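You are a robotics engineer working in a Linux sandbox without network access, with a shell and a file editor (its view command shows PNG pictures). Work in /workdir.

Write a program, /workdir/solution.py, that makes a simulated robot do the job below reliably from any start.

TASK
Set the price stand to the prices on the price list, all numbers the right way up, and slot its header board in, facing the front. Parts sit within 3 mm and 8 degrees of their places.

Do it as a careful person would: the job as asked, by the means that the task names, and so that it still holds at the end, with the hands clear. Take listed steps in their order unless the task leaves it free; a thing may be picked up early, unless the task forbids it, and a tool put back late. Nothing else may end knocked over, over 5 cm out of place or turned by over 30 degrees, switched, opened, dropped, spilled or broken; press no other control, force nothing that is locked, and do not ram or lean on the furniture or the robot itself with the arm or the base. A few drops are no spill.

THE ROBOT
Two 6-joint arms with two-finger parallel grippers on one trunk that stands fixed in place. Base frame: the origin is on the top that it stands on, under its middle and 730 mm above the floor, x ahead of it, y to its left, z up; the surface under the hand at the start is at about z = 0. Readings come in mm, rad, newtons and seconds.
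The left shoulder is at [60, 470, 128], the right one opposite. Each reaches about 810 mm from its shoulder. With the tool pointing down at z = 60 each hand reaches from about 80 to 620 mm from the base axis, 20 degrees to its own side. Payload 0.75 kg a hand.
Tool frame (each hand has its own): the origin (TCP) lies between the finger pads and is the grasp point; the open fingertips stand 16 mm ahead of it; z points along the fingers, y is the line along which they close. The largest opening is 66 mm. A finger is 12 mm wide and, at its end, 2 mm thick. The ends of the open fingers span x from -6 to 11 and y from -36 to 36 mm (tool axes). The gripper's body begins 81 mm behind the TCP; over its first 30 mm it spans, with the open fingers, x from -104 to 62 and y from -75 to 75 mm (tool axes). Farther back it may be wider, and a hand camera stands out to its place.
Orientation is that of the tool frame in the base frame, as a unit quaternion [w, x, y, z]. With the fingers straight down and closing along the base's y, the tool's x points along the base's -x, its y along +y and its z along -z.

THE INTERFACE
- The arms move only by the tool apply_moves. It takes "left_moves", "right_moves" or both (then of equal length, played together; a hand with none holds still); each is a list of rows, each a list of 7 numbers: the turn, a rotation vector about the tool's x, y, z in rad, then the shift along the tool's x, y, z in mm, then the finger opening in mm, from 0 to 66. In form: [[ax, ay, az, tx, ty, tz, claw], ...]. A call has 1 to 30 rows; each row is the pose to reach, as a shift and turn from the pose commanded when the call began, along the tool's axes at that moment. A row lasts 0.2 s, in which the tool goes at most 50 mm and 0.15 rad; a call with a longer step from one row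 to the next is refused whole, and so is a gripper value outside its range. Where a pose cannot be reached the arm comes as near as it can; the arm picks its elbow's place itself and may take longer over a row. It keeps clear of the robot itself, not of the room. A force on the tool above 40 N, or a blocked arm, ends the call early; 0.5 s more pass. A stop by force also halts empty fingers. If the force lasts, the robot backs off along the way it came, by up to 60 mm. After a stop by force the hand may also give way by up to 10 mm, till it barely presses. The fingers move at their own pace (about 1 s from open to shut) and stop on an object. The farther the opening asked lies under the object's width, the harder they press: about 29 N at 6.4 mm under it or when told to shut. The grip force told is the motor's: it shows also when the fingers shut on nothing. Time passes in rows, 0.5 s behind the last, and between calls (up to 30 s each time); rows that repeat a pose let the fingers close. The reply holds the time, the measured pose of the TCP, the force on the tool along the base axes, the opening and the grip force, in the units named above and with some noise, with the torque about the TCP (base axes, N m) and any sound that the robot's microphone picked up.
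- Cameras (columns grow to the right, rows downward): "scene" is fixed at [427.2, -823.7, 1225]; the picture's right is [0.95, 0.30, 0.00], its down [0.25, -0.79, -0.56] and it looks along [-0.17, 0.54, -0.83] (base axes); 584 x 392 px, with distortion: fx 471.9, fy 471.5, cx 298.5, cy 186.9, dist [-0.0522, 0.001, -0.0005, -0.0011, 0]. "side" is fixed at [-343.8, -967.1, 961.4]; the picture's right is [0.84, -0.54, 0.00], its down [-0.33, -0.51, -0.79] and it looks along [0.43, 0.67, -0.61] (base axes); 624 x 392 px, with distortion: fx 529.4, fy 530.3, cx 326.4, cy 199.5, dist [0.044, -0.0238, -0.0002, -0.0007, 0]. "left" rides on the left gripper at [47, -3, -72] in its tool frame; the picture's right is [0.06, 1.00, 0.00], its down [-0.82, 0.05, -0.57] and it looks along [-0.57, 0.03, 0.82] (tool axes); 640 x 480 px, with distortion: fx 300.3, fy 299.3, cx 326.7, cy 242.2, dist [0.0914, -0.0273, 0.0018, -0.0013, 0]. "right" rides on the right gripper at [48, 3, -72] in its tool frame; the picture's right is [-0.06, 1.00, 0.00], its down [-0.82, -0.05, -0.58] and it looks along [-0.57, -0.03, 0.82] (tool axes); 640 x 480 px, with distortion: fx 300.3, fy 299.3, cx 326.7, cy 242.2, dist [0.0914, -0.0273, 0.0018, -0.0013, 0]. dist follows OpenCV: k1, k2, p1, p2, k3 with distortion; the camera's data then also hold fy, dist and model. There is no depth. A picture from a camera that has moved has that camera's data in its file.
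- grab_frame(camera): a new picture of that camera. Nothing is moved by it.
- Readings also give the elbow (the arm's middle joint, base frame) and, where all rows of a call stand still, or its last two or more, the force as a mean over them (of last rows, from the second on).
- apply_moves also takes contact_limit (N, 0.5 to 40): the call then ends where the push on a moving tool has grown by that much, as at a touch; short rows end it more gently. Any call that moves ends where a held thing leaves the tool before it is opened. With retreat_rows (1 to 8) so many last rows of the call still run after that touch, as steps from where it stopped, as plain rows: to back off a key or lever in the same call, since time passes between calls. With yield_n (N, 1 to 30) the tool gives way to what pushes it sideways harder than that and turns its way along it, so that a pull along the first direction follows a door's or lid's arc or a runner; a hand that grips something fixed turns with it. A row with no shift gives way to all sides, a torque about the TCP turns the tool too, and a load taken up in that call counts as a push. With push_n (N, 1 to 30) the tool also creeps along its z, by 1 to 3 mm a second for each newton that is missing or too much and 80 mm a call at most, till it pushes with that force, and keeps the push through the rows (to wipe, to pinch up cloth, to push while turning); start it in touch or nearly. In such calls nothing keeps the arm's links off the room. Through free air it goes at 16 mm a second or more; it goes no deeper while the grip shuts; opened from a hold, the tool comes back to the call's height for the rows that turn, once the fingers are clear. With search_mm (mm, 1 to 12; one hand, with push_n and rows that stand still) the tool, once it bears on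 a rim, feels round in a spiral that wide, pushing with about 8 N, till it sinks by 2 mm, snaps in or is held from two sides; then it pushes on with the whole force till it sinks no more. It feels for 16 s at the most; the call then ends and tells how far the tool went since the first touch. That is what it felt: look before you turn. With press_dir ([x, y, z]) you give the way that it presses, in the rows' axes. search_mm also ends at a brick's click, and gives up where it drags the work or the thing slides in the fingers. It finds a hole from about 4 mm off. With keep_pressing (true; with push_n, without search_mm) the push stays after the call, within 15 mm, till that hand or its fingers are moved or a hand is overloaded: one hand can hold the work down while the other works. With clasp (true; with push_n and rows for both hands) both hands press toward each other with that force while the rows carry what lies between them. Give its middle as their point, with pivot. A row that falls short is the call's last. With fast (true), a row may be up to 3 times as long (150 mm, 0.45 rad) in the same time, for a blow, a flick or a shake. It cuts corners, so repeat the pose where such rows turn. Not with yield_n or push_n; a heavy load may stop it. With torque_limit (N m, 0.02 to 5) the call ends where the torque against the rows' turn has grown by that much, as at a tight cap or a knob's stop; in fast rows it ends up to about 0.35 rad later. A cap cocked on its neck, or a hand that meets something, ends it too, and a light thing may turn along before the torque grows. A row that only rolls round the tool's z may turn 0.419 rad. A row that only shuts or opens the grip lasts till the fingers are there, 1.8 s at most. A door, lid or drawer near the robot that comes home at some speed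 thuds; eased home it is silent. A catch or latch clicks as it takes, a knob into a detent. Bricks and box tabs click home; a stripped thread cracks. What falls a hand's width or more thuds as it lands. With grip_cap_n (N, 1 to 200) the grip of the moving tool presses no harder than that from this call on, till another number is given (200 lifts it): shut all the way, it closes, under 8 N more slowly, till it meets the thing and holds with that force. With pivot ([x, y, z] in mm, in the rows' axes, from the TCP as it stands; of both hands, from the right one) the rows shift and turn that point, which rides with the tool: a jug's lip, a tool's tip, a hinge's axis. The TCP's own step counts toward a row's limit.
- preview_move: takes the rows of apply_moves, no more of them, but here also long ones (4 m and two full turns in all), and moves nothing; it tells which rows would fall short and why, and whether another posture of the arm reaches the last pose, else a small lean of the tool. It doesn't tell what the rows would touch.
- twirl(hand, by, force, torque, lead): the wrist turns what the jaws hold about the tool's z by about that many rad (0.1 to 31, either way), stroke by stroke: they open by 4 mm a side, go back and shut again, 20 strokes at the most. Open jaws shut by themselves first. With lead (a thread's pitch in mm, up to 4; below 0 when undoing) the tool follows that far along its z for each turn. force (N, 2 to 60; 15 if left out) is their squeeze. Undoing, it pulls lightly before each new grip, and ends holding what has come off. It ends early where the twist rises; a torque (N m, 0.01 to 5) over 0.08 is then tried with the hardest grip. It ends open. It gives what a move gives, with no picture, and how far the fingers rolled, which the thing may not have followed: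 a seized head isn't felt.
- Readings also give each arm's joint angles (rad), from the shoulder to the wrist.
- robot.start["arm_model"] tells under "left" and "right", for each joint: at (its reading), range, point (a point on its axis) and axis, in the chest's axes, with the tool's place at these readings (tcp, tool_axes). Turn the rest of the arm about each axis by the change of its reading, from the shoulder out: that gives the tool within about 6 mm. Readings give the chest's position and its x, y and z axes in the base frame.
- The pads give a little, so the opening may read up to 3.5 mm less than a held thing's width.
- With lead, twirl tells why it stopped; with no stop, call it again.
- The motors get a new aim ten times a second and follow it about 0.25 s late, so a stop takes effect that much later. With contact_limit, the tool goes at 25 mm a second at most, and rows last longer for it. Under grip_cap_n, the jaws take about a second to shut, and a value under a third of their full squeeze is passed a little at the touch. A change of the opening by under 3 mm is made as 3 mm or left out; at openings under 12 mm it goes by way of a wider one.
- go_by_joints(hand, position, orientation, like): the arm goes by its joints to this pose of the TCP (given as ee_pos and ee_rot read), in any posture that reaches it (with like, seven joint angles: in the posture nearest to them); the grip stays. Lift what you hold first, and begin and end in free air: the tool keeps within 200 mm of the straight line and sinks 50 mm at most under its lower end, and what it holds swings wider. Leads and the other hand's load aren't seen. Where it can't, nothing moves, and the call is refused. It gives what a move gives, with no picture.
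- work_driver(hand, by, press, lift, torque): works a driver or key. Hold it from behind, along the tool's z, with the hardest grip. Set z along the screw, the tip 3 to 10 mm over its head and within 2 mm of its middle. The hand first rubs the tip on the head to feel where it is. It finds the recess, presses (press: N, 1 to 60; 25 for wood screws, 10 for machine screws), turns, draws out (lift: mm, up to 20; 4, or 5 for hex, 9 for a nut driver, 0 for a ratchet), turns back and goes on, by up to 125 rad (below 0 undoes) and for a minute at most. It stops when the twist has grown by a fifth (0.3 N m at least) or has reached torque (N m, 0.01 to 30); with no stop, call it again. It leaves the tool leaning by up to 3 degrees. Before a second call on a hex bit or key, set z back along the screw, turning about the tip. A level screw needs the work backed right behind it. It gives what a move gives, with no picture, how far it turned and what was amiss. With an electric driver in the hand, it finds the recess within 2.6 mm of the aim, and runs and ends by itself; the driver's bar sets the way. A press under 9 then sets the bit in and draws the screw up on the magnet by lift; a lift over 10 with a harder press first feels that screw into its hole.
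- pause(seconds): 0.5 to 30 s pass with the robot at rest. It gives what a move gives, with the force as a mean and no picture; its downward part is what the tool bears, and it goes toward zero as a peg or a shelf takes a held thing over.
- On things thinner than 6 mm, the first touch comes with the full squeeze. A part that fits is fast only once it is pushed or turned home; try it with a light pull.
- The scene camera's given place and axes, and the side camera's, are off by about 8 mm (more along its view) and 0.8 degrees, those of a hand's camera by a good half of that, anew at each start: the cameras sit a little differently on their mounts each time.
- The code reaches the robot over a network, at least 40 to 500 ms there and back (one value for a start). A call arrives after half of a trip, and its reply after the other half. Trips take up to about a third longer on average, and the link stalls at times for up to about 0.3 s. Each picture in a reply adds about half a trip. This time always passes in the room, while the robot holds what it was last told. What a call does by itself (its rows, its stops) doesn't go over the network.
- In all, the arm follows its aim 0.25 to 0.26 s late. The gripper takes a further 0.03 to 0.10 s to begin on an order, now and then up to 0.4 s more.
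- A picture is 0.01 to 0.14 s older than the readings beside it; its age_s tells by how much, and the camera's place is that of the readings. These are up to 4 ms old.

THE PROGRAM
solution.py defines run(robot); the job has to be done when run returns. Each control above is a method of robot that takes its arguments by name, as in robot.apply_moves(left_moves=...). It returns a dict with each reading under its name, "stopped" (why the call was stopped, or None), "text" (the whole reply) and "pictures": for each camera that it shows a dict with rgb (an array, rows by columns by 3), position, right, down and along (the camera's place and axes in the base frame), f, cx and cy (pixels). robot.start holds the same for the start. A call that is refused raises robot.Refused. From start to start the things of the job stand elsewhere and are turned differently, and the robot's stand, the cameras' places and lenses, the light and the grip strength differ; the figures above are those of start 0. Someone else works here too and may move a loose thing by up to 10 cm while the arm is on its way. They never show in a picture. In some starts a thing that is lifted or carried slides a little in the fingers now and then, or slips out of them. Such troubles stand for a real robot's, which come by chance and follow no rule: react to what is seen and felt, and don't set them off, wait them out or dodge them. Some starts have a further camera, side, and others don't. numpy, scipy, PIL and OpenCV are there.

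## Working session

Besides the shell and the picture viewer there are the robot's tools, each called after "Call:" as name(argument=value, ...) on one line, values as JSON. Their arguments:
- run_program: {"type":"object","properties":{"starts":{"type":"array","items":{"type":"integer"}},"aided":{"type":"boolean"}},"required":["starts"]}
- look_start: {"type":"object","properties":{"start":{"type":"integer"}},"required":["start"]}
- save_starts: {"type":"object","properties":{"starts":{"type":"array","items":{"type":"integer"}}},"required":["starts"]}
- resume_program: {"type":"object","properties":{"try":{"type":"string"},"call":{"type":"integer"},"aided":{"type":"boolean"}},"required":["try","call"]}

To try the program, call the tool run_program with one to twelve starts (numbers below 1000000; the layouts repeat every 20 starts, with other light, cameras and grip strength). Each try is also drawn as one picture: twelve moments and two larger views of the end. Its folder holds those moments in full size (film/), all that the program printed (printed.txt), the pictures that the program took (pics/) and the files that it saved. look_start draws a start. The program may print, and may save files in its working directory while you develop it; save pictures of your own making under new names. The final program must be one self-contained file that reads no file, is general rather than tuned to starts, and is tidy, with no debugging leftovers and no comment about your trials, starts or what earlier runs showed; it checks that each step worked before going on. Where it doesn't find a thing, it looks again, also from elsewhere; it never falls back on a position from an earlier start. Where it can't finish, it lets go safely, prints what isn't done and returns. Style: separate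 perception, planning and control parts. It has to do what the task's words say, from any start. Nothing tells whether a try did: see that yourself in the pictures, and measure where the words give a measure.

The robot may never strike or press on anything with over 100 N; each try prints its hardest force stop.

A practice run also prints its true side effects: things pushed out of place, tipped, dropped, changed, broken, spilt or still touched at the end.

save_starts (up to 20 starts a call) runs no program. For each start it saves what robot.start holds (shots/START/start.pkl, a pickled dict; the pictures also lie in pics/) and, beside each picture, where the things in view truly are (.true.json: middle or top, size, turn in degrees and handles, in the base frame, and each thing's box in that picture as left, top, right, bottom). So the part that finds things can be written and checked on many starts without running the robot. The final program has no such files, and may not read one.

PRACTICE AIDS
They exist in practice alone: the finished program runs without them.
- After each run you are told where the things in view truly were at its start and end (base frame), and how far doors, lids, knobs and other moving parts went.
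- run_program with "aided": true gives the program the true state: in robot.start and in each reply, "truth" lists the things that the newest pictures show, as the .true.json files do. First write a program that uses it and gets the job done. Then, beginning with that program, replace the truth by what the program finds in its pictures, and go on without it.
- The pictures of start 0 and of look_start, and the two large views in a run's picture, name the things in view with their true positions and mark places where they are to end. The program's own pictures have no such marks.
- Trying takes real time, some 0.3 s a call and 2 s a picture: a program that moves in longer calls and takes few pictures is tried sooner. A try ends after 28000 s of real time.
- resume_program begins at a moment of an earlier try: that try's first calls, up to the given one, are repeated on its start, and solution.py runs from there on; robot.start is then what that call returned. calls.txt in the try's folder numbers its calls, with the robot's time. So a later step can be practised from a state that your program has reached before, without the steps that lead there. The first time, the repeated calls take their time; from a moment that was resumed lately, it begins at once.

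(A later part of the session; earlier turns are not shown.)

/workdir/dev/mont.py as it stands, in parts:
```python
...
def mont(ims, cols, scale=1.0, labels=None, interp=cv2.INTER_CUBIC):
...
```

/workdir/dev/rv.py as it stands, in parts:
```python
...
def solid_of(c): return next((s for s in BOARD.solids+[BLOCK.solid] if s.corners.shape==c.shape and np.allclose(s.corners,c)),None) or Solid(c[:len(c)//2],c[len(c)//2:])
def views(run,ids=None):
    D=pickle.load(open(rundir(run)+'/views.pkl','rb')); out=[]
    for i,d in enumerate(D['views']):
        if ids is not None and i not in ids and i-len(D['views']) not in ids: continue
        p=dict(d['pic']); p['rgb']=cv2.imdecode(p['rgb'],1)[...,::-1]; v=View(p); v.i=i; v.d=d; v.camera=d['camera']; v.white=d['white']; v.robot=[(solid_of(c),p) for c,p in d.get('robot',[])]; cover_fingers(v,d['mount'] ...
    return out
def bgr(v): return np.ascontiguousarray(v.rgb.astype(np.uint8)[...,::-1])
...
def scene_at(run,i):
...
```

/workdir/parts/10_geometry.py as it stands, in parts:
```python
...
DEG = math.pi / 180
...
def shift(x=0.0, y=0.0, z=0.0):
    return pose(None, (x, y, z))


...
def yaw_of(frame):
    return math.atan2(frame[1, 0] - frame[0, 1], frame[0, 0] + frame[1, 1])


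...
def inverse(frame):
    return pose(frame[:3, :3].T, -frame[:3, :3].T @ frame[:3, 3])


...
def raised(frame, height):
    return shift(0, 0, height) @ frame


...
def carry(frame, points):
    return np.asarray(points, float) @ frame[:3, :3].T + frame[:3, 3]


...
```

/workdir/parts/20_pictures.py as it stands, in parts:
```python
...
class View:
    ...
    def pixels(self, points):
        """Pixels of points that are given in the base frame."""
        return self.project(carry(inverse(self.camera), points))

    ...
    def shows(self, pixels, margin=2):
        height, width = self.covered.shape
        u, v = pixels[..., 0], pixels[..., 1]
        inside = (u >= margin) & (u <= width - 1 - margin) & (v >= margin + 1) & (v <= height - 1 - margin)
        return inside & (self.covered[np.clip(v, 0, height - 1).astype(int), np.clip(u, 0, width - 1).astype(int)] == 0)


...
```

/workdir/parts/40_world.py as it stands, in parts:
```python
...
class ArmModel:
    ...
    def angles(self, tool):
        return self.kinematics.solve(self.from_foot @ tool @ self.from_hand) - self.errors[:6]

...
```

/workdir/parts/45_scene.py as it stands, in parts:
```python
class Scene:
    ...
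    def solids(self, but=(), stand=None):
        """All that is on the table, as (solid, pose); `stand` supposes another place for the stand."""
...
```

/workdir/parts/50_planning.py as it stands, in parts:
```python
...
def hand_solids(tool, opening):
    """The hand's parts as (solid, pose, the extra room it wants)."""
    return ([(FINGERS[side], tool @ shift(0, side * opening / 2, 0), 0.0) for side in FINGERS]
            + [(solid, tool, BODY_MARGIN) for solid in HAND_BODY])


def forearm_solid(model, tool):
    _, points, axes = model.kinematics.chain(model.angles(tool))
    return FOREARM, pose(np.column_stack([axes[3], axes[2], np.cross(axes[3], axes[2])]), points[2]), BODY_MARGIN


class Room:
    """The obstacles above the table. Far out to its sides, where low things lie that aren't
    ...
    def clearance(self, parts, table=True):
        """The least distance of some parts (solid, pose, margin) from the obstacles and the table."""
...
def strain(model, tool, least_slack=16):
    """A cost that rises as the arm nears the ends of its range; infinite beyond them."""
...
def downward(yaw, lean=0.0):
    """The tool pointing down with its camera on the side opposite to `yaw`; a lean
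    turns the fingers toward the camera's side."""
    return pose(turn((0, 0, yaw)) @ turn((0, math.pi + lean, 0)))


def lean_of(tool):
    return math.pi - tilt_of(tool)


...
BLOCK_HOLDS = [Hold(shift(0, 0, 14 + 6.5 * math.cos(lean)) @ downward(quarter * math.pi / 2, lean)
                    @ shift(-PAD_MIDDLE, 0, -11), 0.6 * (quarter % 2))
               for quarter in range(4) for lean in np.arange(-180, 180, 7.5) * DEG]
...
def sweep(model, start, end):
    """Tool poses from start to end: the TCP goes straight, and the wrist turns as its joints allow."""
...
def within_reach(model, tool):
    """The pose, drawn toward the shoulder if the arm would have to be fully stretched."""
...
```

```bash
cd /workdir && cat parts/65_worker.py parts/68_setter.py parts/70_job.py parts/75_board.py parts/90_run.py
```

```text
# ======================================================================
# Control: both arms, going places and looking
# ======================================================================

class Worker:
    """Both hands, moved one at a time, and what they have seen."""

    LOOKOUTS = grid((120, 290, 450), (-380, -190, 0, 190, 380), [15])

    def __init__(self, robot):
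        self.hands = [Hand(robot, "right"), Hand(robot, "left")]
        self.models = [hand.model for hand in self.hands]
        self.scene = Scene(self.models)
        self.parked = set()

    def hand_of(self, grip):
        return self.hands[self.models.index(grip.model)]

    def other(self, hand):
        return self.hands[1 - self.hands.index(hand)]

    def room_for(self, hand):
        other = self.other(hand)
        return Room(self.scene.solids() + [part[:2] for part in other.solids(other.tool)])

    @staticmethod
    def outward(hand):
        return math.copysign(1, hand.kinematics.shoulder[1])

    def travel(self, hand, tool, opening=0.0):
        """Goes to a pose in free air along a clear path."""
        opening = 0.0 if hand.load else opening
        path = plan_path(hand.model, self.room_for(hand), hand.tool, tool, lambda at: hand.solids(at, opening))
        if path is None:
            raise Setback("there is no clear way")
        self.parked.discard(hand)
        hand.opening, hand.slip = opening or hand.opening, np.eye(4)
        if not hand.follow(path):
            raise Setback("the arm was stopped")
        hand.restate_aim()

    def park(self, hand):
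        side = self.outward(hand)
        if hand not in self.parked:
            self.travel(hand, shift(285, 400 * side, 210) @ downward(-side * math.pi / 2))
            self.parked.add(hand)

    def go(self, hand, tool, opening=0.0):
        self.park(self.other(hand))
        self.travel(hand, tool, opening)

    def study(self, hand, view, shot):
        other = self.other(hand)
        view.white = hand.white
        view.robot = [part[:2] for part in other.solids(other.tool)] + (hand.load.solids(shot.tool) if hand.load else [])
        cover_fingers(view, hand.model.mount, hand.width, 4)
        seen = self.scene.take_in(view, shot)
        hand.slip = twist(shot.slip)
        return seen

    def look(self, hand):
        return self.study(hand, *hand.photograph())

    def face(self, hand, *wanted):
        """Brings a free hand's camera to a viewpoint while the other hand stays where it is."""
        tool = viewpoint(hand.model, self.room_for(hand), hand.tool, *wanted)
        if tool is None:
            raise Setback("there is no such viewpoint")
        self.travel(hand, tool, OPEN)

    def look_at(self, target, sight=-UP, distance=250, spot=(0, -0.42, 1)):
        """Takes a picture of a point with the nearer hand that can."""
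        room = Room(self.scene.solids())
        for hand in sorted(self.hands, key=lambda hand: math.dist(hand.kinematics.shoulder, target)
                           + 80 * (hand in self.parked)):
            tool = viewpoint(hand.model, room, hand.tool, target, sight, distance, spot)
            if tool is not None:
                with suppress(Setback):
                    self.go(hand, tool, OPEN)
                    self.look(hand)
                    return True
        return False

    def search(self, near, found):
        """Looks at a point, then at the whole table bit by bit, until `found()` holds."""
        lookouts = sorted(self.LOOKOUTS, key=lambda lookout: math.dist(lookout, near))
        return any(self.look_at(target) and found() for target in [near] + lookouts)

    def locate(self, shape, near):
        """Finds a large thing that isn't where it was expected."""
        scene = self.scene
        if not self.search(near, lambda: scene.as_last_seen(scene.fixtures.get(shape)) is not None or scene.find(shape, 1)):
            raise Stuck(f"the {shape.NAME} isn't to be seen")

    def survey(self):
        """Each hand photographs its half of the table and finds its own fingers in the pictures."""
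        for hand in self.hands:
            hand.restate_aim()
        for hand in self.hands:
            side, sights = self.outward(hand), []
            tools = [shift(285, y * side, z) @ downward(-side * math.pi / 2)
                     for y, z in ((400, 210), (290, 210), (180, 210), (80, 230))]
            tools += [shift(270, y * side, 240) @ downward(-0.15 * side, -0.2) for y in (60, 270)]
            for tool in tools:
                with suppress(Setback):
                    self.go(hand, tool, OPEN)
                    sights.append(hand.photograph())
            views = [view for view, _ in sights]
            fingers = views and locate_fingers(views, hand.told_mount, hand.width)
            if not fingers:
                raise Stuck(f"the {hand.side} camera doesn't show its fingers")
            hand.model.mount = inverse(fingers.seen_as)
            for view in views:
                cover_fingers(view, hand.model.mount, hand.width, 4)
            hand.white = colour_cast(views)
            for sight in sights:
                self.study(hand, *sight)
        for shape in (STAND, LIST, BOARD):
            if not self.scene.find(shape):
                self.locate(shape, self.LOOKOUTS.mean(0))

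    def read_prices(self):
        scene = self.scene
        sheet = scene.list_place @ LIST.SHEET
        targets = [(carry(sheet, (x, 140, 0)), -sheet[:3, 2], 330, (0, 0.15, 1)) for x in (-30, -100, 70)]
        targets += [(carry(scene.stand, (-71, y, 30)), -UP, 220) for y in (-40, 10)]
        while not (prices := scene.prices()):
            if not targets:
                raise Stuck("the prices can't be read")
            self.look_at(*targets.pop(0))
        return prices
# ======================================================================
# The job: what blocks and board have in common
# ======================================================================

class Setter:
    """Lowers loads into their places and lets go of them."""

    OPENINGS = ()

    def __init__(self, worker):
        self.worker, self.scene = worker, worker.scene
        self.tried = set()

    def leaving(self, hand, place):
        """The grip with which the load, as it lies in the hand, could be left at a place."""
        options = grips([hand.model], Room(self.scene.solids()), place, [Hold(inverse(hand.load.in_hand), 0.0)],
                        self.OPENINGS, strict=False)
        return options[0] if options else None

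    @staticmethod
    def sink(hand, mouth, depth):
        """Lowers the load from just above a hole's mouth to its floor; False if it stays on the rim."""
        tool = mouth @ inverse(hand.load.in_hand)
        return (hand.feel_down(raised(tool, -6), (2.5, 4))
                and hand.feel_down(raised(hand.tool, tool[2, 3] - depth - 1 - hand.tool[2, 3]), [2.5]))

    @staticmethod
    def let_go(hand, opening):
        hand.set_fingers(opening)
        hand.rise(45)
# ======================================================================
# The job: setting the numbers
# ======================================================================

class BlockSetter(Setter):
    """Brings the number blocks into their holes."""

    OPENINGS = LEAVING

    def __init__(self, worker, prices):
        super().__init__(worker)
        self.prices = prices

    def choose(self):
        """The next block, its hole and how to carry it."""
        scene, worker = self.scene, self.worker
        room = Room(scene.solids())
        leaves = {hole: grips(worker.models, room, scene.stand @ STAND.seat(hole), BLOCK_HOLDS, LEAVING)
                  for hole in self.prices if hole not in scene.seated}
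        options = []
        for thing in scene.blocks:
            holes = [hole for hole in leaves if self.prices[hole] == thing.kind and leaves[hole]]
            if holes:
                takes = [grip for grip in grips(worker.models, Room(scene.solids([thing])), thing.place, BLOCK_HOLDS, TAKING)
                         if (thing, grip.model, grip.hold) not in self.tried]
                options += [(thing, hole, takes, direct_transfer(takes, leaves[hole])) for hole in holes if takes]
        direct = [(thing, hole, plan) for thing, hole, _, plan in options if plan and plan.cost < 2.6]
        if direct:
            return min(direct, key=lambda option: option[2].take.cost - 0.8 * option[2].leave.cost
                       + (worker.hand_of(option[2].take) in worker.parked))
        for thing, hole, takes, plan in sorted(options, key=lambda option: option[2][0].cost):
            relay = relayed_transfer(Room(scene.solids([thing])), thing.place, takes, leaves[hole])
            if relay or plan:
                return thing, hole, relay or plan
        return None

    def take(self, thing, grip):
        worker, scene, hand = self.worker, self.scene, self.worker.hand_of(grip)
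        self.tried.add((thing, grip.model, grip.hold))
        worker.go(hand, raised(thing.place @ grip.hold.tool, 44), TAKING[0])
        if thing not in worker.look(hand):
            thing.present = False
            raise Setback("the block has gone")
        place = scene.as_last_seen(thing)
        options = grips([hand.model], Room(scene.solids([thing])), place, [grip.hold], TAKING, strict=False)
        if not options:
            raise Setback("there is no room for the fingers")
        tool, hand.opening = place @ grip.hold.tool, options[0].opening
        hand.home_in(tool, 20)
        hand.press_to(tool, contact_limit=15)
        if close(hand.tool, tool, 3.5, 3):
            hand.set_fingers(0)
        if not 18 < hand.width < 24:
            self.let_go(hand, options[0].opening)
            raise Setback("the block wasn't gripped")
        in_hand = inverse(hand.tool) @ place
        in_hand[1, 3] = inverse(grip.hold.tool)[1, 3]
        hand.load, thing.present = Load(thing.kind, in_hand, hand.width), False
        hand.rise(25)

    def measure_load(self, hand):
        """Looks at the held block and at what lies under it; False if the block can't be made out."""
        self.worker.look(hand)
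        view, load = self.scene.sights[-1][0], hand.load
        starts = [load.pad @ twist(np.array([0, angle * DEG, 0, x, 0, z])) @ inverse(load.pad)
                  for angle, x, z in sorted(grid((0, -20, 20), (0, -5, 5), (0, 5)), key=np.count_nonzero)]
        fit = BLOCK.track(view, load.kind, inverse(hand.model.mount) @ load.in_hand,
                          spread_about(load.pad, (2, 15, 2), (5, 0.7, 5)), starts)
        if fit:
            load.in_hand = hand.model.mount @ fit.seen_as
        return fit is not None

    def insert(self, hand, hole):
        worker, scene, digit = self.worker, self.scene, hand.load.kind
        for _ in range(6):
            worker.go(hand, raised(scene.stand @ STAND.mouth(*hole), 30) @ inverse(hand.load.in_hand))
            measured = self.measure_load(hand)
            stand = scene.stand_as_last_seen()
            if stand is None:
                worker.locate(STAND, scene.stand[:3, 3])
                if not hand.load:
                    raise Dropped
                continue
            mouth, grip = stand @ STAND.mouth(*hole), self.leaving(hand, stand @ STAND.seat(hole))
            if grip is None:
                break
            if not (measured and close(hand.tool @ hand.load.in_hand, raised(mouth, 30), 12, 8)):
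                continue
            hand.home_in(mouth @ inverse(hand.load.in_hand), 4)
            if self.sink(hand, mouth, STAND.HOLE_DEPTH):
                self.let_go(hand, grip.opening)
                scene.seated[hole] = digit
                worker.look(hand)
                if scene.block_in_hole(hole, digit):
                    return
                del scene.seated[hole]
                break
            hand.rise(25)
        raise Setback("the block didn't go in")

    def set_down(self, hand, place):
        self.worker.go(hand, raised(place, 40) @ inverse(hand.load.in_hand))
        self.measure_load(hand)
        tool, grip = place @ inverse(hand.load.in_hand), self.leaving(hand, place)
        if grip is None or Room(self.scene.solids()).clearance([(BLOCK.solid, place, 0.0)], table=False) < 4:
            raise Setback("there is no room for the block")
        hand.follow([raised(tool, height) for height in (28, 16, 7)])
        hand.press_to(raised(tool, -0.5))
        self.let_go(hand, grip.opening)
        self.worker.look(hand)

    def put_aside(self, hand):
        """Stands a held block on the nearest free spot of the table."""
        now = hand.tool @ hand.load.in_hand
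        places = [(cost + math.dist((x, y), now[:2, 3]) / 200 + abs(turned) / 2, flat_pose(x, y, yaw_of(now) + turned))
                  for x, y, cost in free_spots(Room(self.scene.solids())) for turned in np.arange(-180, 180, 60) * DEG]
        for _, place in sorted(places, key=lambda option: option[0]):
            if hand.load and self.leaving(hand, place):
                with suppress(Setback):
                    self.set_down(hand, place)

    def run(self):
        trouble = self.scene.stand[:3, 3]
        for _ in range(5 * len(self.prices)):
            if self.scene.seated == self.prices:
                return
            choice = self.choose() or (self.worker.search(trouble, self.choose) and self.choose())
            if not choice:
                raise Stuck("a block is missing or out of reach")
            thing, hole, plan = choice
            hand = self.worker.hand_of(plan.take)
            try:
                self.take(thing, plan.take)
                if plan.via is None:
                    self.insert(hand, hole)
                else:
                    self.set_down(hand, plan.via)
            except Setback:
                trouble = hand.tool[:3, 3] * (1, 1, 0) + BLOCK.MIDDLE
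                if hand.load:
                    self.put_aside(hand)
                else:
                    self.worker.look_at(trouble)
        raise Stuck("too many steps have failed")
# ======================================================================
# The job: slotting the header board in
# ======================================================================

class BoardSetter(Setter):
    """Brings the header board into its slot, with the free hand's camera looking on."""

    OPENINGS = PINCHING

    def watch(self, hand, place, doubt):
        """Has a free hand photograph the board's face, and returns the Fit or None."""
        worker, scene = self.worker, self.scene
        for side in [None] * (hand not in worker.parked) + [0, 35, -35, 60, -60]:
            with suppress(Setback):
                if side is not None:
                    sight = place[:3, :3] @ turn((0, 0, side * DEG)) @ (0, 0.85, -0.53)
                    worker.face(hand, carry(place, (0, 0, 25)), sight, 250, (0, 0.05, 1))
                worker.look(hand)
                fit = scene.track(BOARD, scene.views(1)[0], place, doubt + spread(1, 3), (24, 16, 10, 6, 3, 2))
                if fit:
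                    return fit
        return None

    def along_top(self, place, doubt, reaches):
        """The board's place, corrected sideways by its upper edge in the latest picture; None if it isn't there."""
        view = self.scene.views(1)[0]
        fit = self.scene.track(BOARD_TOP, view, place, doubt + spread(0.3, 0.5), reaches)
        if fit is None:
            return None
        unsure = spread_about(shift(0, 0, BOARD.HEIGHT), (10, 10, 0.1), (30, 0.1, 30))
        return blend(place, doubt, view.camera @ fit.seen_as, fit.information_with(unsure))[0]

    def measure_load(self, hand):
        """Finds how the board lies in the hand, and returns the stand's place as seen from
        that hand; None unless both cameras see the stand."""
        scene, load = self.scene, hand.load
        place = hand.tool @ load.in_hand
        doubt = spread_about(load.pad, (0.3, 10, 0.5), (6, 0.4, 6))
        fit = self.watch(self.worker.other(hand), place, doubt)
        if fit is None:
            raise Setback("the board's face can't be seen")
        from_other = inverse(scene.views(1)[0].camera @ fit.seen_as)
        stands = [scene.stand_as_last_seen()]
        self.worker.look(hand)
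        stands.append(scene.stand_as_last_seen())
        linked = all(stand is not None for stand in stands)
        seen = stands[1] @ inverse(from_other @ stands[0]) if linked else inverse(from_other)
        unsure = (spread_about(shift(0, 0, 37), (3, 0.2, 1), 0.4 if linked else 3)
                  + doubt_of(fit.seen_as, spread(0, (0, 0, 5))))
        place, doubt = blend(hand.tool @ load.in_hand, doubt, seen, fit.information_with(unsure))
        better = self.along_top(place, doubt, (6, 3, 2))
        load.in_hand = inverse(hand.tool) @ (place if better is None else better)
        return stands[1] if linked else None

    def straddle(self, hand, place, grip, way):
        """Comes from the direction `way` to a hold on the board, and pinches it."""
        self.worker.travel(hand, shift(*50 * way) @ place @ grip.hold.tool, grip.opening)
        self.worker.look(hand)
        place = self.along_top(place, spread((0.5, 0.5, 3), (4, 5, 2)), (20, 12, 6, 3, 2))
        if place is None:
            raise Setback("the board has gone")
        tool = place @ grip.hold.tool
        hand.follow([shift(*distance * way) @ tool for distance in (45, 40)])
        if hand.follow([shift(*distance * way) @ tool for distance in (30, 20, 10, 0)], contact_limit=15):
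            hand.steer(tool)
        if close(hand.tool, tool, 4, 3):
            hand.set_fingers(0)
        if not 2.5 < hand.width < 6.5:
            self.withdraw(hand, grip.opening, way)
            raise Setback("the board wasn't gripped")
        in_hand = inverse(grip.hold.tool)
        in_hand[[0, 2], 3] = (inverse(hand.tool) @ place)[[0, 2], 3]
        hand.load = Load(BOARD, in_hand, hand.width)

    @staticmethod
    def withdraw(hand, opening, way):
        hand.set_fingers(opening)
        hand.follow([shift(*distance * way) @ hand.tool for distance in (4, 15, 30, 45, 55)])

    def plan(self, takes):
        room = Room(self.scene.solids([BOARD]))
        leaves = grips(self.worker.models, room, self.scene.stand @ STAND.seat(SLOT), BOARD_HOLDS, PINCHING)
        direct = direct_transfer(takes, leaves)
        return direct if direct and direct.cost < 4 else handed_transfer(room, takes, leaves) or direct

    def take(self):
        """Draws the board out of its holder; returns the hand that is to slot it in."""
        worker, scene = self.worker, self.scene
        place = scene.fixtures[BOARD].place
        worker.look_at(carry(place, (0, 0, 35)), unit(place[:3, 1] - UP), 230)
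        if scene.as_last_seen(scene.fixtures[BOARD]) is None:
            worker.locate(BOARD, place[:3, 3])
        thing = scene.fixtures[BOARD]
        plan = self.plan([grip for grip in grips(worker.models, Room(scene.solids([BOARD])), thing.place, BOARD_HOLDS, PINCHING)
                          if (thing, grip.model, grip.hold) not in self.tried])
        if plan is None:
            raise Stuck("the board or its slot is out of reach")
        hand = worker.hand_of(plan.take)
        self.tried.add((thing, hand.model, plan.take.hold))
        worker.park(worker.other(hand))
        self.straddle(hand, thing.place, plan.take, UP)
        scene.fixtures.pop(BOARD).present = False
        hand.rise(35)
        if plan.via is not None:
            self.hand_over(hand, plan)

    def hand_over(self, hand, plan):
        worker, other = self.worker, self.worker.other(hand)
        worker.go(hand, plan.via @ inverse(hand.load.in_hand))
        with suppress(Setback):
            self.measure_load(hand)
        place = hand.tool @ hand.load.in_hand
        self.straddle(other, place, plan.leave, -(place @ plan.leave.hold.tool)[:3, 2])
        self.withdraw(hand, PINCHING[0], -hand.tool[:3, 2])
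        worker.park(hand)

    def insert(self, hand):
        worker, scene = self.worker, self.scene
        worker.go(hand, raised(scene.stand @ STAND.SLOT_MOUTH, 32) @ inverse(hand.load.in_hand))
        for _ in range(12):
            stand = self.measure_load(hand)
            if stand is None:
                hand.rise(40)
                worker.locate(STAND, scene.stand[:3, 3])
                return
            mouth, seat, place = stand @ STAND.SLOT_MOUTH, stand @ STAND.seat(SLOT), hand.tool @ hand.load.in_hand
            grip = self.leaving(hand, seat)
            if grip is None or not close(place, mouth, 50, 15):
                break
            if close(place, seat, 3, 2):
                self.let_go(hand, grip.opening)
                scene.seated[SLOT] = BOARD
                return
            if place[2, 3] > mouth[2, 3] + 15:
                hand.home_in(mouth @ inverse(hand.load.in_hand), 6)
            elif place[2, 3] > mouth[2, 3] + 1 and close(place, mouth, 12, 1):
                hand.steer(raised(mouth, 2) @ inverse(hand.load.in_hand))
                if not self.sink(hand, mouth, STAND.SLOT_DEPTH):
                    hand.rise(30)
            else:
                hand.rise(35)
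        raise Setback("the board didn't go in")

    def run(self):
        for _ in range(12):
            if SLOT in self.scene.seated:
                return
            hand = next((hand for hand in self.worker.hands if hand.load), None)
            with suppress(Setback):
                if hand is None:
                    self.take()
                else:
                    self.insert(hand)
        raise Stuck("too many steps have failed")
def run(robot):
    worker = Worker(robot)
    try:
        worker.survey()
        BlockSetter(worker, worker.read_prices()).run()
        BoardSetter(worker).run()
    except Stuck as reason:
        print("Not done:", reason)
    for hand in worker.hands:
        worker.park(hand)
```

```bash
cd /workdir && cat dev/debug.py dev/rv.py dev/sm.sh dev/lg.sh dev/lib.py dev/sub.py; ls dev runs | head -120 | tr '\n' ' '
```

```text
# ---- development logging ----
import pickle as _pk, time as _time, traceback as _tb
_F=open('log.txt','w'); _CALLS=[]; _DEPTH=[0]; _STATE={'pic':0,'call':0,'t':0}; _VIEWS=[]; _MOVES=[]
def _fmt(a):
    if isinstance(a,np.ndarray) and a.shape==(4,4): return f'P({a[0,3]:.1f},{a[1,3]:.1f},{a[2,3]:.1f} yaw{math.atan2(a[1,0],a[0,0])/DEG:.1f} tilt{tilt_of(a)/DEG:.1f})'
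    if isinstance(a,np.ndarray) and a.ndim>1: return 'M'
    if isinstance(a,list) and len(a)>8: return f'[{len(a)} items]'
    if isinstance(a,np.ndarray): return str(np.round(a,1).tolist())
    if isinstance(a,(float,np.floating)): return f'{a:.2f}'
    if isinstance(a,Thing): return f'<{_fmt(a.kind)} {_fmt(a.place)}>'
    if isinstance(a,Shape): return a.NAME
    if isinstance(a,Hand): return a.side
    if isinstance(a,Grip): return f'G({"L" if a.model.kinematics.shoulder[1]>0 else "R"} {_fmt(a.hold.tool)} o{a.opening} c{a.cost:.2f})'
    if isinstance(a,Transfer): return f'T({_fmt(a.take)} o{a.leave.opening} c{a.cost:.2f} via {_fmt(a.via)})'
    if isinstance(a,Fit): return f'Fit({len(a.agreeing)}/{len(a.visible)} {_fmt(a.seen_as)})'
    if isinstance(a,(list,tuple)): return '['+' '.join(_fmt(x) for x in a[:8])+']'
    if isinstance(a,(int,str,bool,dict,type(None),np.bool_,np.integer)): return str(a)
    return type(a).__name__
def log(*a):
    _F.write(f"{_STATE['call']:3d} {_STATE['t']:6.1f} "+'  '*_DEPTH[0]+' '.join(_fmt(x) for x in a)+'\n'); _F.flush()
def _trace(cls,*names,after=None,enter=True):
    for name in names:
        if not hasattr(cls,name): continue
        def make(f,name):
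            def g(self,*a,**k):
                if enter: log('>',name,*a)
                _DEPTH[0]+=1; t=_time.process_time()
                try: r=f(self,*a,**k)
                finally: _DEPTH[0]-=1
                t=_time.process_time()-t
                log('<',name,*([] if enter else a),'=',r,*(after(self,*a) if after else []),f'cpu{t:.1f}' if t>1 else ''); return r
            return g
        setattr(cls,name,make(getattr(cls,name),name))
class _Robot:
    def __init__(s,r): s._r=r; s.start=r.start; s.Refused=r.Refused
    def __getattr__(s,n):
        def f(**k):
            r=getattr(s._r,n)(**k); _STATE['call']+=1; _STATE['t']=r.get('time_s',_STATE['t'])
            if r.get('stopped'): log('STOPPED',n,r['stopped'])
            for l in r['text'].split('\n'):
                if l and not l.startswith(('time_s','left_','right_','chest','left joints allow','right joints allow','age_s')) and n!='grab_frame': log('REMARK',l)
            if n=='grab_frame': _STATE['last']=r
            _CALLS.append((n,k,{a:b for a,b in r.items() if a!='pictures'})); return r
        return f
def _mv(name,target):
    f=getattr(Hand,name)
    def g(self,*a,**k):
        r=f(self,*a,**k); t=target(*a)
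        log('.',name,self.side[0],t,'err',(self.tool-t)[:3,3],apart(self.tool,t)[1]/DEG,'F',np.array(_CALLS[-1][2][self.side+'_force']).round(),'w',float(self.width)); return r
    setattr(Hand,name,g)
_mv('follow',lambda t:t[-1]); _mv('steer',lambda t:t)
def _init(self,*a): log('!!!',type(self).__name__,*a); Exception.__init__(self,*a)
Setback.__init__=_init; Stuck.__init__=_init
_photo=Hand.photograph
def _photo2(self):
    v,s=_photo(self); r=_STATE['last']; p=dict(r['pictures'][self.side]); p['rgb']=cv2.imencode('.png',np.asarray(p['rgb'])[...,::-1],[cv2.IMWRITE_PNG_COMPRESSION,1])[1]
    _VIEWS.append(dict(pic=p,side=self.side,width=self.width,truth=r.get('truth'),shot=s,hand=self,load=self.load and (_fmt(self.load.kind),self.load.in_hand),call=_STATE['call'])); log('PIC',len(_VIEWS)-1,self.side); return v,s
Hand.photograph=_photo2
_study=Worker.study
def _study2(self,hand,view,shot):
    r=_study(self,hand,view,shot)
    for d in _VIEWS:
        if d['shot'] is shot: d.update(things=[(_fmt(t.kind),t.place) for t in self.scene.world.things if t.present],seated={k:_fmt(v) if k==SLOT else v for k,v in self.scene.seated.items()},then=shot.camera,list_place=self.scene.list_place,holder=self.scene.holder_place,robot=[(s.corners,p) for s,p in view.robot])
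    log('  sees',' '.join(_fmt(t.kind) for t,_,_ in shot.sightings),'slip',shot.slip[:3]/DEG,shot.slip[3:]); return r
Worker.study=_study2
_trace(Worker,'survey','read_prices','look_at','search','locate')
_trace(Scene,'find','map_anew','block_in_hole',enter=False)
_trace(BlockSetter,'choose',enter=False)
_trace(BlockSetter,'take','insert','set_down','put_aside')
_trace(BlockSetter,'measure_load',after=lambda s,h:[h.load and h.load.in_hand],enter=False)
_trace(BoardSetter,'take','insert','hand_over','straddle')
_trace(BoardSetter,'plan','watch',enter=False)
_trace(Hand,'feel_down',enter=False)
def _rel(s,h):
    st=s.scene.stand_as_last_seen()
    return [] if st is None else ['in_hand',h.load.in_hand,'rel',untwist(inverse(st@STAND.SLOT_MOUTH)@h.tool@h.load.in_hand)/np.repeat([DEG,1],3)]
_trace(BoardSetter,'measure_load',enter=False,after=_rel)
_track=BlockShape.track
def _track2(self,view,digit,guess,*a,**k):
    f=_track(self,view,digit,guess,*a,**k); log('  block track',digit,f,*([untwist(inverse(guess)@f.seen_as)/np.repeat([DEG,1],3),self.read(view,f.seen_as)[digit]] if f and digit is not None else [])); return f
BlockShape.track=_track2
_run=run
def run(robot):
    try: _run(_Robot(robot))
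    except Exception: log(_tb.format_exc()); print(_tb.format_exc()[-600:])
    finally:
        for d in _VIEWS:
            s=d.pop('shot'); h=d.pop('hand'); d.update(camera=s.camera,tool=s.tool,mount=s.model.mount,white=h.white,angles=s.angles,errors=s.model.errors)
        _pk.dump(dict(views=_VIEWS,start={k:v for k,v in robot.start.items() if k!='pictures'}),open('views.pkl','wb')); _pk.dump(dict(calls=_CALLS,moves=_MOVES),open('calls.pkl','wb'))
        log('END cpu',_time.process_time())
from lib import *
def rundir(r): return glob.glob(f'/workdir/runs/{r}')[0]
def solid_of(c): return next((s for s in BOARD.solids+[BLOCK.solid] if s.corners.shape==c.shape and np.allclose(s.corners,c)),None) or Solid(c[:len(c)//2],c[len(c)//2:])
def views(run,ids=None):
    D=pickle.load(open(rundir(run)+'/views.pkl','rb')); out=[]
    for i,d in enumerate(D['views']):
        if ids is not None and i not in ids and i-len(D['views']) not in ids: continue
        p=dict(d['pic']); p['rgb']=cv2.imdecode(p['rgb'],1)[...,::-1]; v=View(p); v.i=i; v.d=d; v.camera=d['camera']; v.white=d['white']; v.robot=[(solid_of(c),p) for c,p in d.get('robot',[])]; cover_fingers(v,d['mount'],d['width'],4); out.append(v)
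    return out
def bgr(v): return np.ascontiguousarray(v.rgb.astype(np.uint8)[...,::-1])
def draw(v,edges,fit,scale=2,im=None):
    if im is None: im=cv2.resize(bgr(v),None,fx=scale,fy=scale,interpolation=cv2.INTER_CUBIC)
    px=(v.project(carry(fit.seen_as,edges.points))+.5)*scale-.5
    for k in fit.visible: cv2.circle(im,tuple((px[k]*16).round().astype(int).tolist()),20,(0,255,0) if k in fit.agreeing else (0,0,255),-1,cv2.LINE_AA,4)
    return im
def scene_at(run,i):
    D=pickle.load(open(rundir(run)+'/views.pkl','rb')); M={}
    for d in D['views']:
        if d['side'] not in M: M[d['side']]=m=ArmModel(Kinematics(D['start']['arm_model'][d['side']],128),d['mount']); m.set_errors(d['errors'])
    S=Scene([M['right'],M['left']]); d=D['views'][i]
    for k,p in d['things']:
        if k==STAND.NAME: S.map_anew(STAND,p)
        elif k==BOARD.NAME: S.map_anew(BOARD,p)
        else: S.world.things.append(Thing(int(k) if k.isdigit() else None,p,ON_TABLE))
    S.seated=d['seated']; S.list_place=d['list_place']; S.holder_place=d['holder']; return S,M,d
if __name__=='__main__':
    V=views(sys.argv[1],[int(a) for a in sys.argv[4:]] or None)
    cv2.imwrite('/workdir/v/a.png',mont([bgr(v) for v in V],int(sys.argv[2]),float(sys.argv[3]),[v.i for v in V]))
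#!/bin/bash
for d in /workdir/runs/$1*; do echo "== $(basename $d) takes $(grep -c '> take' $d/log.txt) relays $(grep -c '> set_down' $d/log.txt) steers $(grep -c " steer" $d/log.txt) looks $(grep -c '> look_at' $d/log.txt) $(grep END $d/log.txt)"; grep -E '!!!|STOPPED|REMARK|Traceback|Error' $d/log.txt | cut -c1-${2:-170} | uniq -c -f2 | head -14; grep map_anew $d/log.txt | tail -n +3 | cut -c1-90; done
#!/bin/bash
# lg.sh RUN from to [grep]
awk -v a=$2 -v b=$3 '$1>=a && $1<=b' /workdir/runs/$1/log.txt | sed 's/slip \[.*//' | awk '/PIC/{p=$3" "$4" "$5; next} {$2=p; p=""; print}' | uniq | grep -E "${4:-.}" | cut -c1-${5:-140}
import glob,pickle,sys,os,json,time
os.environ['OPENBLAS_NUM_THREADS']='1'
for _f in sorted(glob.glob('/workdir/parts/*.py')): exec(compile(open(_f).read(),_f,'exec'))
from mont import mont
np.set_printoptions(suppress=True,linewidth=200,precision=3)
def sub(f,a,b):
    f='/workdir/'+f; s=open(f).read(); assert s.count(a)==1,(f,a,s.count(a)); open(f,'w').write(s.replace(a,b,1))
dev: an1.py blocks.pkl boards.pkl calib.pkl cams.pkl data.py debug.py faces.pkl fing.py fing2.py fit0.py fit1.py fit2.py fit2b.py geo.py glyphs.py lay.py lg.sh lib.py lists.pkl mont.py moves.py nostand.py p_board.py p_servo.py plot.py probe_head.py rect1.py rv.py showlog.py sm.sh standfit.pkl stands.pkl sub.py t10.py t11.py t12.py t13.py t14.py t15.py t16.py t17.py t18.py t19.py t2.py t20.py t21.py t22.py t23.py t24.py t3.py t4.py t5.py t6.py t7.py t8.py t9.py t_block.py t_cal.py t_cal2.py t_stand.py t_world.py templ.py  runs: 002_start2 003_start2 004_start2 005_start0 005_start14 005_start17 005_start18 005_start4 005_start9 006_start2 007_start2 008_start2 009_start2 010_start2 011_start2 012_start100 012_start101 012_start108 012_start114 013_start116 014_start123 014_start130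 015_start123 015_start130 016_start203 016_start204 016_start205 016_start206 016_start207 016_start209 016_start212 016_start215 
```

```bash
cd /workdir/dev && ./lg.sh 016_start205 405 445 . 170 | head -90
```

```text
406  . follow r P(120.6,-65.4,75.6 yaw135.1 tilt179.2) err [-0.1, -0.0, 0.6] 0.22 F [-0.0, 1.0, -5.0] w 33.80
407 PIC 89 right sees 1
407  < set_down = None
407  < choose = [<1 P(119.5,-64.6,-0.0 yaw-45.2 tilt0.0)> [3 3] T(G(L P(2.4,0.0,31.5 yaw180.0 tilt180.0) o42 c0.10) o29 c0.46 via None)]
407  > take <1 P(119.5,-64.6,-0.0 yaw-45.2 tilt0.0)> G(L P(2.4,0.0,31.5 yaw180.0 tilt180.0) o42 c0.10)
409  . follow r P(285.0,-400.0,210.0 yaw-90.0 tilt180.0) err [-0.5, 1.1, 0.4] 0.23 F [-6.0, 0.0, -4.0] w 33.80
411  . follow l P(121.2,-66.3,75.5 yaw134.8 tilt180.0) err [1.3, -0.4, -2.9] 0.62 F [-2.0, 18.0, -2.0] w 41.90
412 PIC 90 left sees 1
413  . follow l P(121.2,-66.1,61.5 yaw134.9 tilt179.9) err [-0.2, -2.1, -1.3] 0.04 F [1.0, -2.0, 4.0] w 41.90
414  . steer l P(121.2,-66.1,51.5 yaw134.9 tilt179.9) err [0.3, -0.1, -0.7] 0.16 F [-0.0, -3.0, 3.0] w 41.90
415  . steer l P(121.2,-66.1,31.5 yaw134.9 tilt179.9) err [0.7, 1.4, -5.3] 0.32 F [0.0, -2.0, 3.0] w 41.90
417  . follow l P(121.9,-64.8,71.2 yaw134.6 tilt179.8) err [0.1, -0.4, -2.1] 0.40 F [-0.0, 1.0, -6.0] w 41.90
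417  !!! Setback the block wasn't gripped
417  > look_at [122.1, -65.2, 14.0]
419  . follow l P(285.0,400.0,210.0 yaw90.0 tilt180.0) err [2.5, -2.3, 2.2] 0.20 F [-3.0, -1.0, -6.0] w 41.90
420  . follow r P(143.2,-53.2,186.2 yaw-150.0 tilt170.0) err [1.6, -0.8, -1.0] 0.24 F [-3.0, -11.0, -4.0] w 65.80
421 PIC 91 right sees price stand 1 9
421  < look_at = True
421  < choose = [<1 P(119.2,-64.8,-0.0 yaw-45.1 tilt0.0)> [3 3] T(G(L P(3.8,0.0,31.0 yaw180.0 tilt172.5) o42 c0.61) o29 c1.02 via None)]
421  > take <1 P(119.2,-64.8,-0.0 yaw-45.1 tilt0.0)> G(L P(3.8,0.0,31.0 yaw180.0 tilt172.5) o42 c0.61)
422  . follow r P(285.0,-400.0,210.0 yaw-90.0 tilt180.0) err [0.6, -0.6, 2.0] 0.74 F [2.0, 2.0, -2.0] w 65.80
424  . follow l P(121.9,-67.5,75.0 yaw134.9 tilt172.5) err [-0.7, -1.4, -3.8] 0.23 F [-3.0, 17.0, -1.0] w 41.90
425 PIC 92 left sees 1
426  . follow l P(121.9,-67.4,61.0 yaw134.9 tilt172.5) err [-0.6, -2.7, -0.8] 0.25 F [2.0, -4.0, 4.0] w 41.90
427  . steer l P(121.9,-67.4,51.0 yaw134.9 tilt172.5) err [-0.5, 1.6, -4.4] 1.04 F [1.0, -13.0, 2.0] w 41.90
428  . steer l P(121.9,-67.4,31.0 yaw134.9 tilt172.5) err [0.3, 1.1, -3.4] 0.89 F [-1.0, -1.0, 3.0] w 41.90
430  . follow l P(122.2,-66.2,72.6 yaw134.0 tilt172.5) err [0.4, -1.3, 2.0] 0.10 F [-1.0, 3.0, -4.0] w 41.90
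430  !!! Setback the block wasn't gripped
430  > look_at [122.5, -67.5, 14.0]
432  . follow l P(285.0,400.0,210.0 yaw90.0 tilt180.0) err [0.9, -1.5, 0.8] 0.38 F [-0.0, -2.0, -4.0] w 41.90
433  . follow r P(143.7,-55.5,186.2 yaw-150.0 tilt170.0) err [-0.8, 0.4, -0.5] 0.28 F [-3.0, -10.0, -4.0] w 65.80
434 PIC 93 right sees price stand 1 9
434  < look_at = True
434  < choose = [<1 P(119.1,-64.8,-0.0 yaw-45.1 tilt0.0)> [3 3] T(G(L P(0.9,0.0,31.7 yaw180.0 tilt172.5) o29 c0.94) o29 c1.33 via None)]
434  > take <1 P(119.1,-64.8,-0.0 yaw-45.1 tilt0.0)> G(L P(0.9,0.0,31.7 yaw180.0 tilt172.5) o29 c0.94)
435  . follow r P(285.0,-400.0,210.0 yaw-90.0 tilt180.0) err [-0.5, 0.6, 1.2] 0.50 F [1.0, 1.0, -4.0] w 65.80
437  . follow l P(119.8,-65.4,75.7 yaw134.9 tilt172.5) err [2.3, -0.2, -2.2] 0.66 F [-1.0, 16.0, -1.0] w 41.90
438 PIC 94 left sees 1
439  . follow l P(119.8,-65.4,61.7 yaw135.0 tilt172.4) err [1.7, -1.7, -1.7] 0.26 F [0.0, -2.0, 4.0] w 28.80
440  . steer l P(119.8,-65.4,51.7 yaw135.0 tilt172.4) err [-0.0, -0.4, -1.0] 0.31 F [2.0, -2.0, 4.0] w 28.80
441  . steer l P(119.8,-65.4,31.7 yaw135.0 tilt172.4) err [-0.6, 0.9, -3.6] 0.51 F [-0.0, -3.0, 4.0] w 28.80
443  . follow l P(119.2,-64.5,73.1 yaw134.5 tilt172.6) err [0.4, -0.2, -2.9] 0.51 F [-1.0, 1.0, -6.0] w 28.80
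443  !!! Setback the block wasn't gripped
443  > look_at [119.6, -64.7, 14.0]
443  !!! Setback there is no clear way
443  < look_at = False
443  < choose = [<1 P(119.1,-64.7,-0.0 yaw-45.1 tilt0.0)> [3 3] T(G(L P(0.5,-0.0,31.5 yaw-0.0 tilt165.0) o42 c1.62) o29 c2.19 via None)]
443  > take <1 P(119.1,-64.7,-0.0 yaw-45.1 tilt0.0)> G(L P(0.5,-0.0,31.5 yaw-0.0 tilt165.0) o42 c1.62)
443  !!! Setback there is no clear way
443  > look_at [119.6, -64.7, 14.0]
443  !!! Setback there is no clear way
443  < look_at = False
443  < choose = [<1 P(119.1,-64.7,-0.0 yaw-45.1 tilt0.0)> [3 3] T(G(R P(2.4,0.0,31.5 yaw180.0 tilt180.0) o42 c0.04) o34 c0.53 via P(120.0,-64.0,0.0 yaw-45.0 tilt0.0))]
443  > take <1 P(119.1,-64.7,-0.0 yaw-45.1 tilt0.0)> G(R P(2.4,0.0,31.5 yaw180.0 tilt180.0) o42 c0.04)
443  !!! Setback there is no clear way
443  > look_at [284.5, -399.4, 14.0]
443  !!! Setback there is no clear way
443  < look_at = False
443  < choose = [<1 P(119.1,-64.7,-0.0 yaw-45.1 tilt0.0)> [3 3] T(G(R P(3.8,0.0,31.0 yaw180.0 tilt172.5) o42 c0.08) o34 c0.61 via P(120.0,-64.0,0.0 yaw-45.0 tilt0.0))]
443  > take <1 P(119.1,-64.7,-0.0 yaw-45.1 tilt0.0)> G(R P(3.8,0.0,31.0 yaw180.0 tilt172.5) o42 c0.08)
443  !!! Setback there is no clear way
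443  > look_at [284.5, -399.4, 14.0]
443  !!! Setback there is no clear way
443  < look_at = False
443  < choose = [<1 P(119.1,-64.7,-0.0 yaw-45.1 tilt0.0)> [3 3] T(G(R P(5.2,0.0,30.3 yaw180.0 tilt165.0) o42 c0.23) o34 c0.90 via P(120.0,-64.0,0.0 yaw-45.0 tilt0.0))]
443  > take <1 P(119.1,-64.7,-0.0 yaw-45.1 tilt0.0)> G(R P(5.2,0.0,30.3 yaw180.0 tilt165.0) o42 c0.23)
443  !!! Setback there is no clear way
443  > look_at [284.5, -399.4, 14.0]
443  !!! Setback there is no clear way
443  < look_at = False
443  < choose = [<1 P(119.1,-64.7,-0.0 yaw-45.1 tilt0.0)> [3 3] T(G(R P(0.5,-0.0,31.5 yaw-0.0 tilt165.0) o42 c0.36) o34 c1.12 via P(120.0,-64.0,0.0 yaw-45.0 tilt0.0))]
443  > take <1 P(119.1,-64.7,-0.0 yaw-45.1 tilt0.0)> G(R P(0.5,-0.0,31.5 yaw-0.0 tilt165.0) o42 c0.36)
443  !!! Setback there is no clear way
443  > look_at [284.5, -399.4, 14.0]
443  !!! Setback there is no clear way
443  < look_at = False
443  < choose = [<1 P(119.1,-64.7,-0.0 yaw-45.1 tilt0.0)> [3 3] T(G(R P(6.4,0.0,29.2 yaw180.0 tilt157.5) o42 c0.46) o34 c1.38 via P(120.0,-64.0,0.0 yaw-45.0 tilt0.0))]
443  > take <1 P(119.1,-64.7,-0.0 yaw-45.1 tilt0.0)> G(R P(6.4,0.0,29.2 yaw180.0 tilt157.5) o42 c0.46)
443  !!! Setback there is no clear way
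443  > look_at [284.5, -399.4, 14.0]
443  !!! Setback there is no clear way
443  < look_at = False
443  < choose = [<1 P(119.1,-64.7,-0.0 yaw-45.1 tilt0.0)> [3 3] T(G(R P(2.0,-0.0,31.1 yaw-0.0 tilt157.5) o42 c0.46) o34 c1.38 via P(120.0,-64.0,0.0 yaw-45.0 tilt0.0))]
443  > take <1 P(119.1,-64.7,-0.0 yaw-45.1 tilt0.0)> G(R P(2.0,-0.0,31.1 yaw-0.0 tilt157.5) o42 c0.46)
443  !!! Setback there is no clear way
443  > look_at [284.5, -399.4, 14.0]
443  !!! Setback there is no clear way
443  < look_at = False
443  < choose = [<1 P(119.1,-64.7,-0.0 yaw-45.1 tilt0.0)> [3 3] T(G(R P(0.9,0.0,31.7 yaw180.0 tilt172.5) o29 c0.94) o34 c1.47 via P(120.0,-64.0,0.0 yaw0.0 tilt0.0))]
443  > take <1 P(119.1,-64.7,-0.0 yaw-45.1 tilt0.0)> G(R P(0.9,0.0,31.7 yaw180.0 tilt172.5) o29 c0.94)
```

```bash
cd /workdir/dev && ./sm.sh 016_start206; grep -n "choose" ../runs/016_start206/log.txt | cut -c1-200 | head -20; tail -5 ../runs/016_start206/log.txt | cut -c1-200
```

```text
== 016_start206 takes 12 relays 0 steers 67 looks 16 278  584.5 END cpu 39.56
      1 277  580.8 !!! Stuck a block is missing or out of reach
48: 30   58.0 < choose = [<8 P(452.8,177.2,-0.0 yaw-88.3 tilt0.0)> [3 1] T(G(L P(-6.4,0.0,29.2 yaw-0.0 tilt157.5) o42 c0.47) o29 c2.00 via None)] cpu1.1
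80: 50  102.7 < choose = [<0 P(397.0,235.8,-0.0 yaw-168.4 tilt0.0)> [3 2] T(G(L P(-5.2,0.0,30.3 yaw-0.0 tilt165.0) o42 c0.23) o29 c1.39 via None)] 
108: 66  133.2 < choose = [<6 P(178.9,151.0,-0.0 yaw-17.1 tilt0.0)> [2 1] T(G(L P(-5.2,0.0,30.3 yaw-0.0 tilt165.0) o42 c0.23) o29 c0.92 via None)] 
136: 84  174.4 < choose = [<2 P(285.5,181.2,-0.0 yaw139.8 tilt0.0)> [1 1] T(G(L P(-3.8,0.0,31.0 yaw-0.0 tilt172.5) o42 c0.12) o29 c0.54 via None)] 
164:100  207.3 < choose = [<3 P(387.1,311.9,-0.0 yaw-59.7 tilt0.0)> [1 2] T(G(L P(-2.4,0.0,31.5 yaw-0.0 tilt180.0) o42 c0.03) o34 c0.18 via None)] 
192:116  239.8 < choose = [<1 P(163.1,-120.3,-0.0 yaw-18.1 tilt0.0)> [3 3] T(G(R P(5.2,0.0,30.3 yaw180.0 tilt165.0) o42 c0.23) o29 c1.00 via None)] 
222:135  281.9 < choose = [<8 P(171.9,-59.1,-0.1 yaw-59.9 tilt0.0)> [2 2] T(G(R P(2.4,0.0,31.5 yaw180.0 tilt180.0) o42 c0.03) o34 c0.39 via None)] 
250:151  311.3 < choose = [<0 P(111.3,-96.6,-0.0 yaw-0.5 tilt0.0)> [3 0] T(G(R P(2.4,0.0,31.5 yaw180.0 tilt180.0) o42 c0.03) o29 c0.38 via None)] 
278:167  340.6 < choose = [<7 P(298.0,-226.1,0.0 yaw2.5 tilt0.0)> [0 1] T(G(R P(-2.4,0.0,31.5 yaw-0.0 tilt180.0) o42 c0.03) o34 c0.17 via None)] 
306:184  377.6 < choose = [<0 P(354.0,-226.6,-0.0 yaw-110.4 tilt0.0)> [2 0] T(G(R P(-2.4,0.0,31.5 yaw-0.0 tilt180.0) o42 c0.03) o34 c0.17 via None)] 
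334:200  405.8 < choose = [<2 P(131.8,-284.6,0.0 yaw-104.1 tilt0.0)> [0 2] T(G(R P(-2.4,0.0,31.5 yaw-0.0 tilt180.0) o42 c0.04) o34 c0.18 via None)] 
364:218  439.3 < choose = [<0 P(188.0,-271.6,-0.0 yaw-105.1 tilt0.0)> [0 0] T(G(R P(-2.4,0.0,31.5 yaw-0.0 tilt180.0) o42 c0.03) o34 c0.17 via None)] 
392:234  468.6 < choose = None 
399:236  473.9   < choose = None 
405:238  477.0   < choose = None 
411:240  480.6   < choose = None 
417:242  485.6   < choose = None 
424:245  494.3   < choose = None 
431:248  503.6   < choose = None 
438:251  513.7   < choose = None 
277  580.8   < choose = None 
277  580.8 < search = False cpu8.8
277  580.8 !!! Stuck a block is missing or out of reach
278  584.5 . follow l P(285.0,400.0,210.0 yaw90.0 tilt180.0) err [0.9, 1.0, 0.5] 0.09 F [-6.0, 2.0, -5.0] w 65.80
278  584.5 END cpu 39.56
```

```bash
cd /workdir/dev && cat > t25.py <<'E'
from rv import *
S,M,d=scene_at('016_start205',94)
for k,p in d['things']: print(k,p[:3,3].round())
m=M['left']
start=shift(119.1,-64.9,70.2)@downward(134.5*DEG-math.pi,-7.5*DEG)
print(start, d['tool'])
start=d['tool']
room=Room(S.solids()+[(solid_of(c),p) for c,p in d['robot']])
end=shift(285,400,210)@downward(-math.pi/2)
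parts=lambda at: hand_solids(at,29)+[forearm_solid(m,at)]
for h in (70,150,220):
    s=within_reach(m,raised(start,h-start[2,3]))
    print(h,[ (round(room.clearance(parts(t))),round(strain(m,t,2),1)) for t in sweep(m,s,end)])
for i,p in enumerate(parts(start)):
    for j,(s,w) in enumerate(room.solids):
        c=Room([(s,w)],()).clearance([p],table=False)
        if c<25: print(i,j,c,w[:3,3],s.corners.min(0),s.corners.max(0))
print('206')
S,M,d=scene_at('016_start206',-1)
for t in S.blocks:
    print(t.kind,t.place[:3,3].round(),yaw_of(t.place)/DEG)
    if t.kind==0:
        room=Room(S.solids([t]))
        for h in BLOCK_HOLDS:
            tool=t.place@h.tool
            if lean_of(tool)<54*DEG: print(round(math.atan2(h.tool[1,0],h.tool[0,0])/DEG),round(lean_of(tool)/DEG),[ (round(strain(m,tool),1),round(strain(m,raised(tool,50),8),1)) for m in M.values()],(M['left'].angles(tool)/DEG).round(),round(room.clearance(hand_solids(tool,29))))
print(M['left'].kinematics.limits/DEG)
E
python3 t25.py
```

```text
9 [341. -62.  -0.]
5 [218. 329.   0.]
4 [278. 329.   0.]
price stand [286.  93.   0.]
header board [ 514. -127.    8.]
1 [119. -65.  -0.]
[[ -0.695   0.713   0.091 119.1  ]
 [  0.707   0.701  -0.093 -64.9  ]
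 [ -0.131   0.     -0.991  70.2  ]
 [  0.      0.      0.      1.   ]] [[ -0.698   0.71    0.093 121.546]
 [  0.705   0.704  -0.083 -65.988]
 [ -0.124   0.008  -0.992  73.484]
 [  0.      0.      0.      1.   ]]
70 [(8, 0), (17, 0), (10, 0), (21, 0), (25, 0), (25, 0), (25, 0), (25, 0), (25, 0), (25, 0), (25, 0), (25, 0), (25, 0), (25, 0), (25, 0), (25, 0), (25, 0), (25, 0), (25, 0), (25, 0), (25, 0), (25, 0), (25, 0), (25, 0), (25, 0), (25, 0)]
150 [(8, np.float64(0.0)), (16, 0), (9, 0), (22, 0), (25, 0), (25, 0), (25, 0), (25, 0), (25, 0), (25, 0), (25, 0), (25, 0), (25, 0), (25, 0), (25, 0), (25, 0), (25, 0), (25, 0), (25, 0), (25, 0), (25, 0), (25, 0), (25, 0), (25, 0), (25, 0)]
220 [(8, np.float64(0.4)), (15, np.float64(0.1)), (9, np.float64(0.0)), (22, 0), (25, 0), (25, 0), (25, 0), (25, 0), (25, 0), (25, 0), (25, 0), (25, 0), (25, 0), (25, 0), (25, 0), (25, 0), (25, 0), (25, 0), (25, 0), (25, 0), (25, 0), (25, 0), (25, 0), (25, 0), (25, 0)]
1 3 20.460205304874663 [119.13  -64.739  -0.002] [-11. -11.   0.] [11. 11. 32.]
3 31 18.292979843913443 [0. 0. 0.] [-80. -30.  95.] [ 28.  30. 500.]
5 31 9.066889707711368 [0. 0. 0.] [-80. -30.  95.] [ 28.  30. 500.]
6 31 17.964537472609933 [0. 0. 0.] [-80. -30.  95.] [ 28.  30. 500.]
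206
9 [ 344. -165.   -0.] -89.26125685637676
4 [282. 226.  -0.] -1.764610477367861
5 [222. 225.  -0.] -87.0322518933393
[[-174.999  175.001]
 [-182.787   -8.787]
 [  -9.216  166.784]
 [-174.962  175.038]
 [-105.028  125.972]
 [-175.035  174.966]]
```

```bash
cd /workdir/dev && cat > t26.py <<'E'
from rv import *
V=views('016_start206')
p=np.array([101,269,27.])
out=[];ids=[]
for v in V:
    px=v.pixels(p); c=carry(inverse(v.camera),p)
    if c[2]>0 and v.shows(px,10):
        print(v.i,px.round(),c.round(),[(t['name'] if 'name' in t else t) for t in []])
        im=bgr(v); cv2.circle(im,tuple(px.astype(int).tolist()),30,(0,255,0)); out.append(im); ids.append(v.i)
cv2.imwrite('/workdir/v/a.png',mont(out[:6],3,0.8,ids[:6]))
for v in V:
    if v.i in ids:
        print(v.i,[ (t.get('name'),t.get('middle')) for t in (v.d['truth'] or []) if t.get('middle') and math.dist(t['middle'][:2],p[:2])<110])
E
python3 t26.py
```

```text
0 [462. 452.] [262. 407. 610.] []
1 [468. 424.] [247. 318. 547.] []
2 [475. 391.] [231. 232. 484.] []
3 [479. 337.] [219. 136. 442.] []
7 [107. 128.] [-176.  -92.  251.] []
63 [296. 248.] [-27.   5. 266.] []
0 []
1 []
2 []
3 []
7 []
63 []
```

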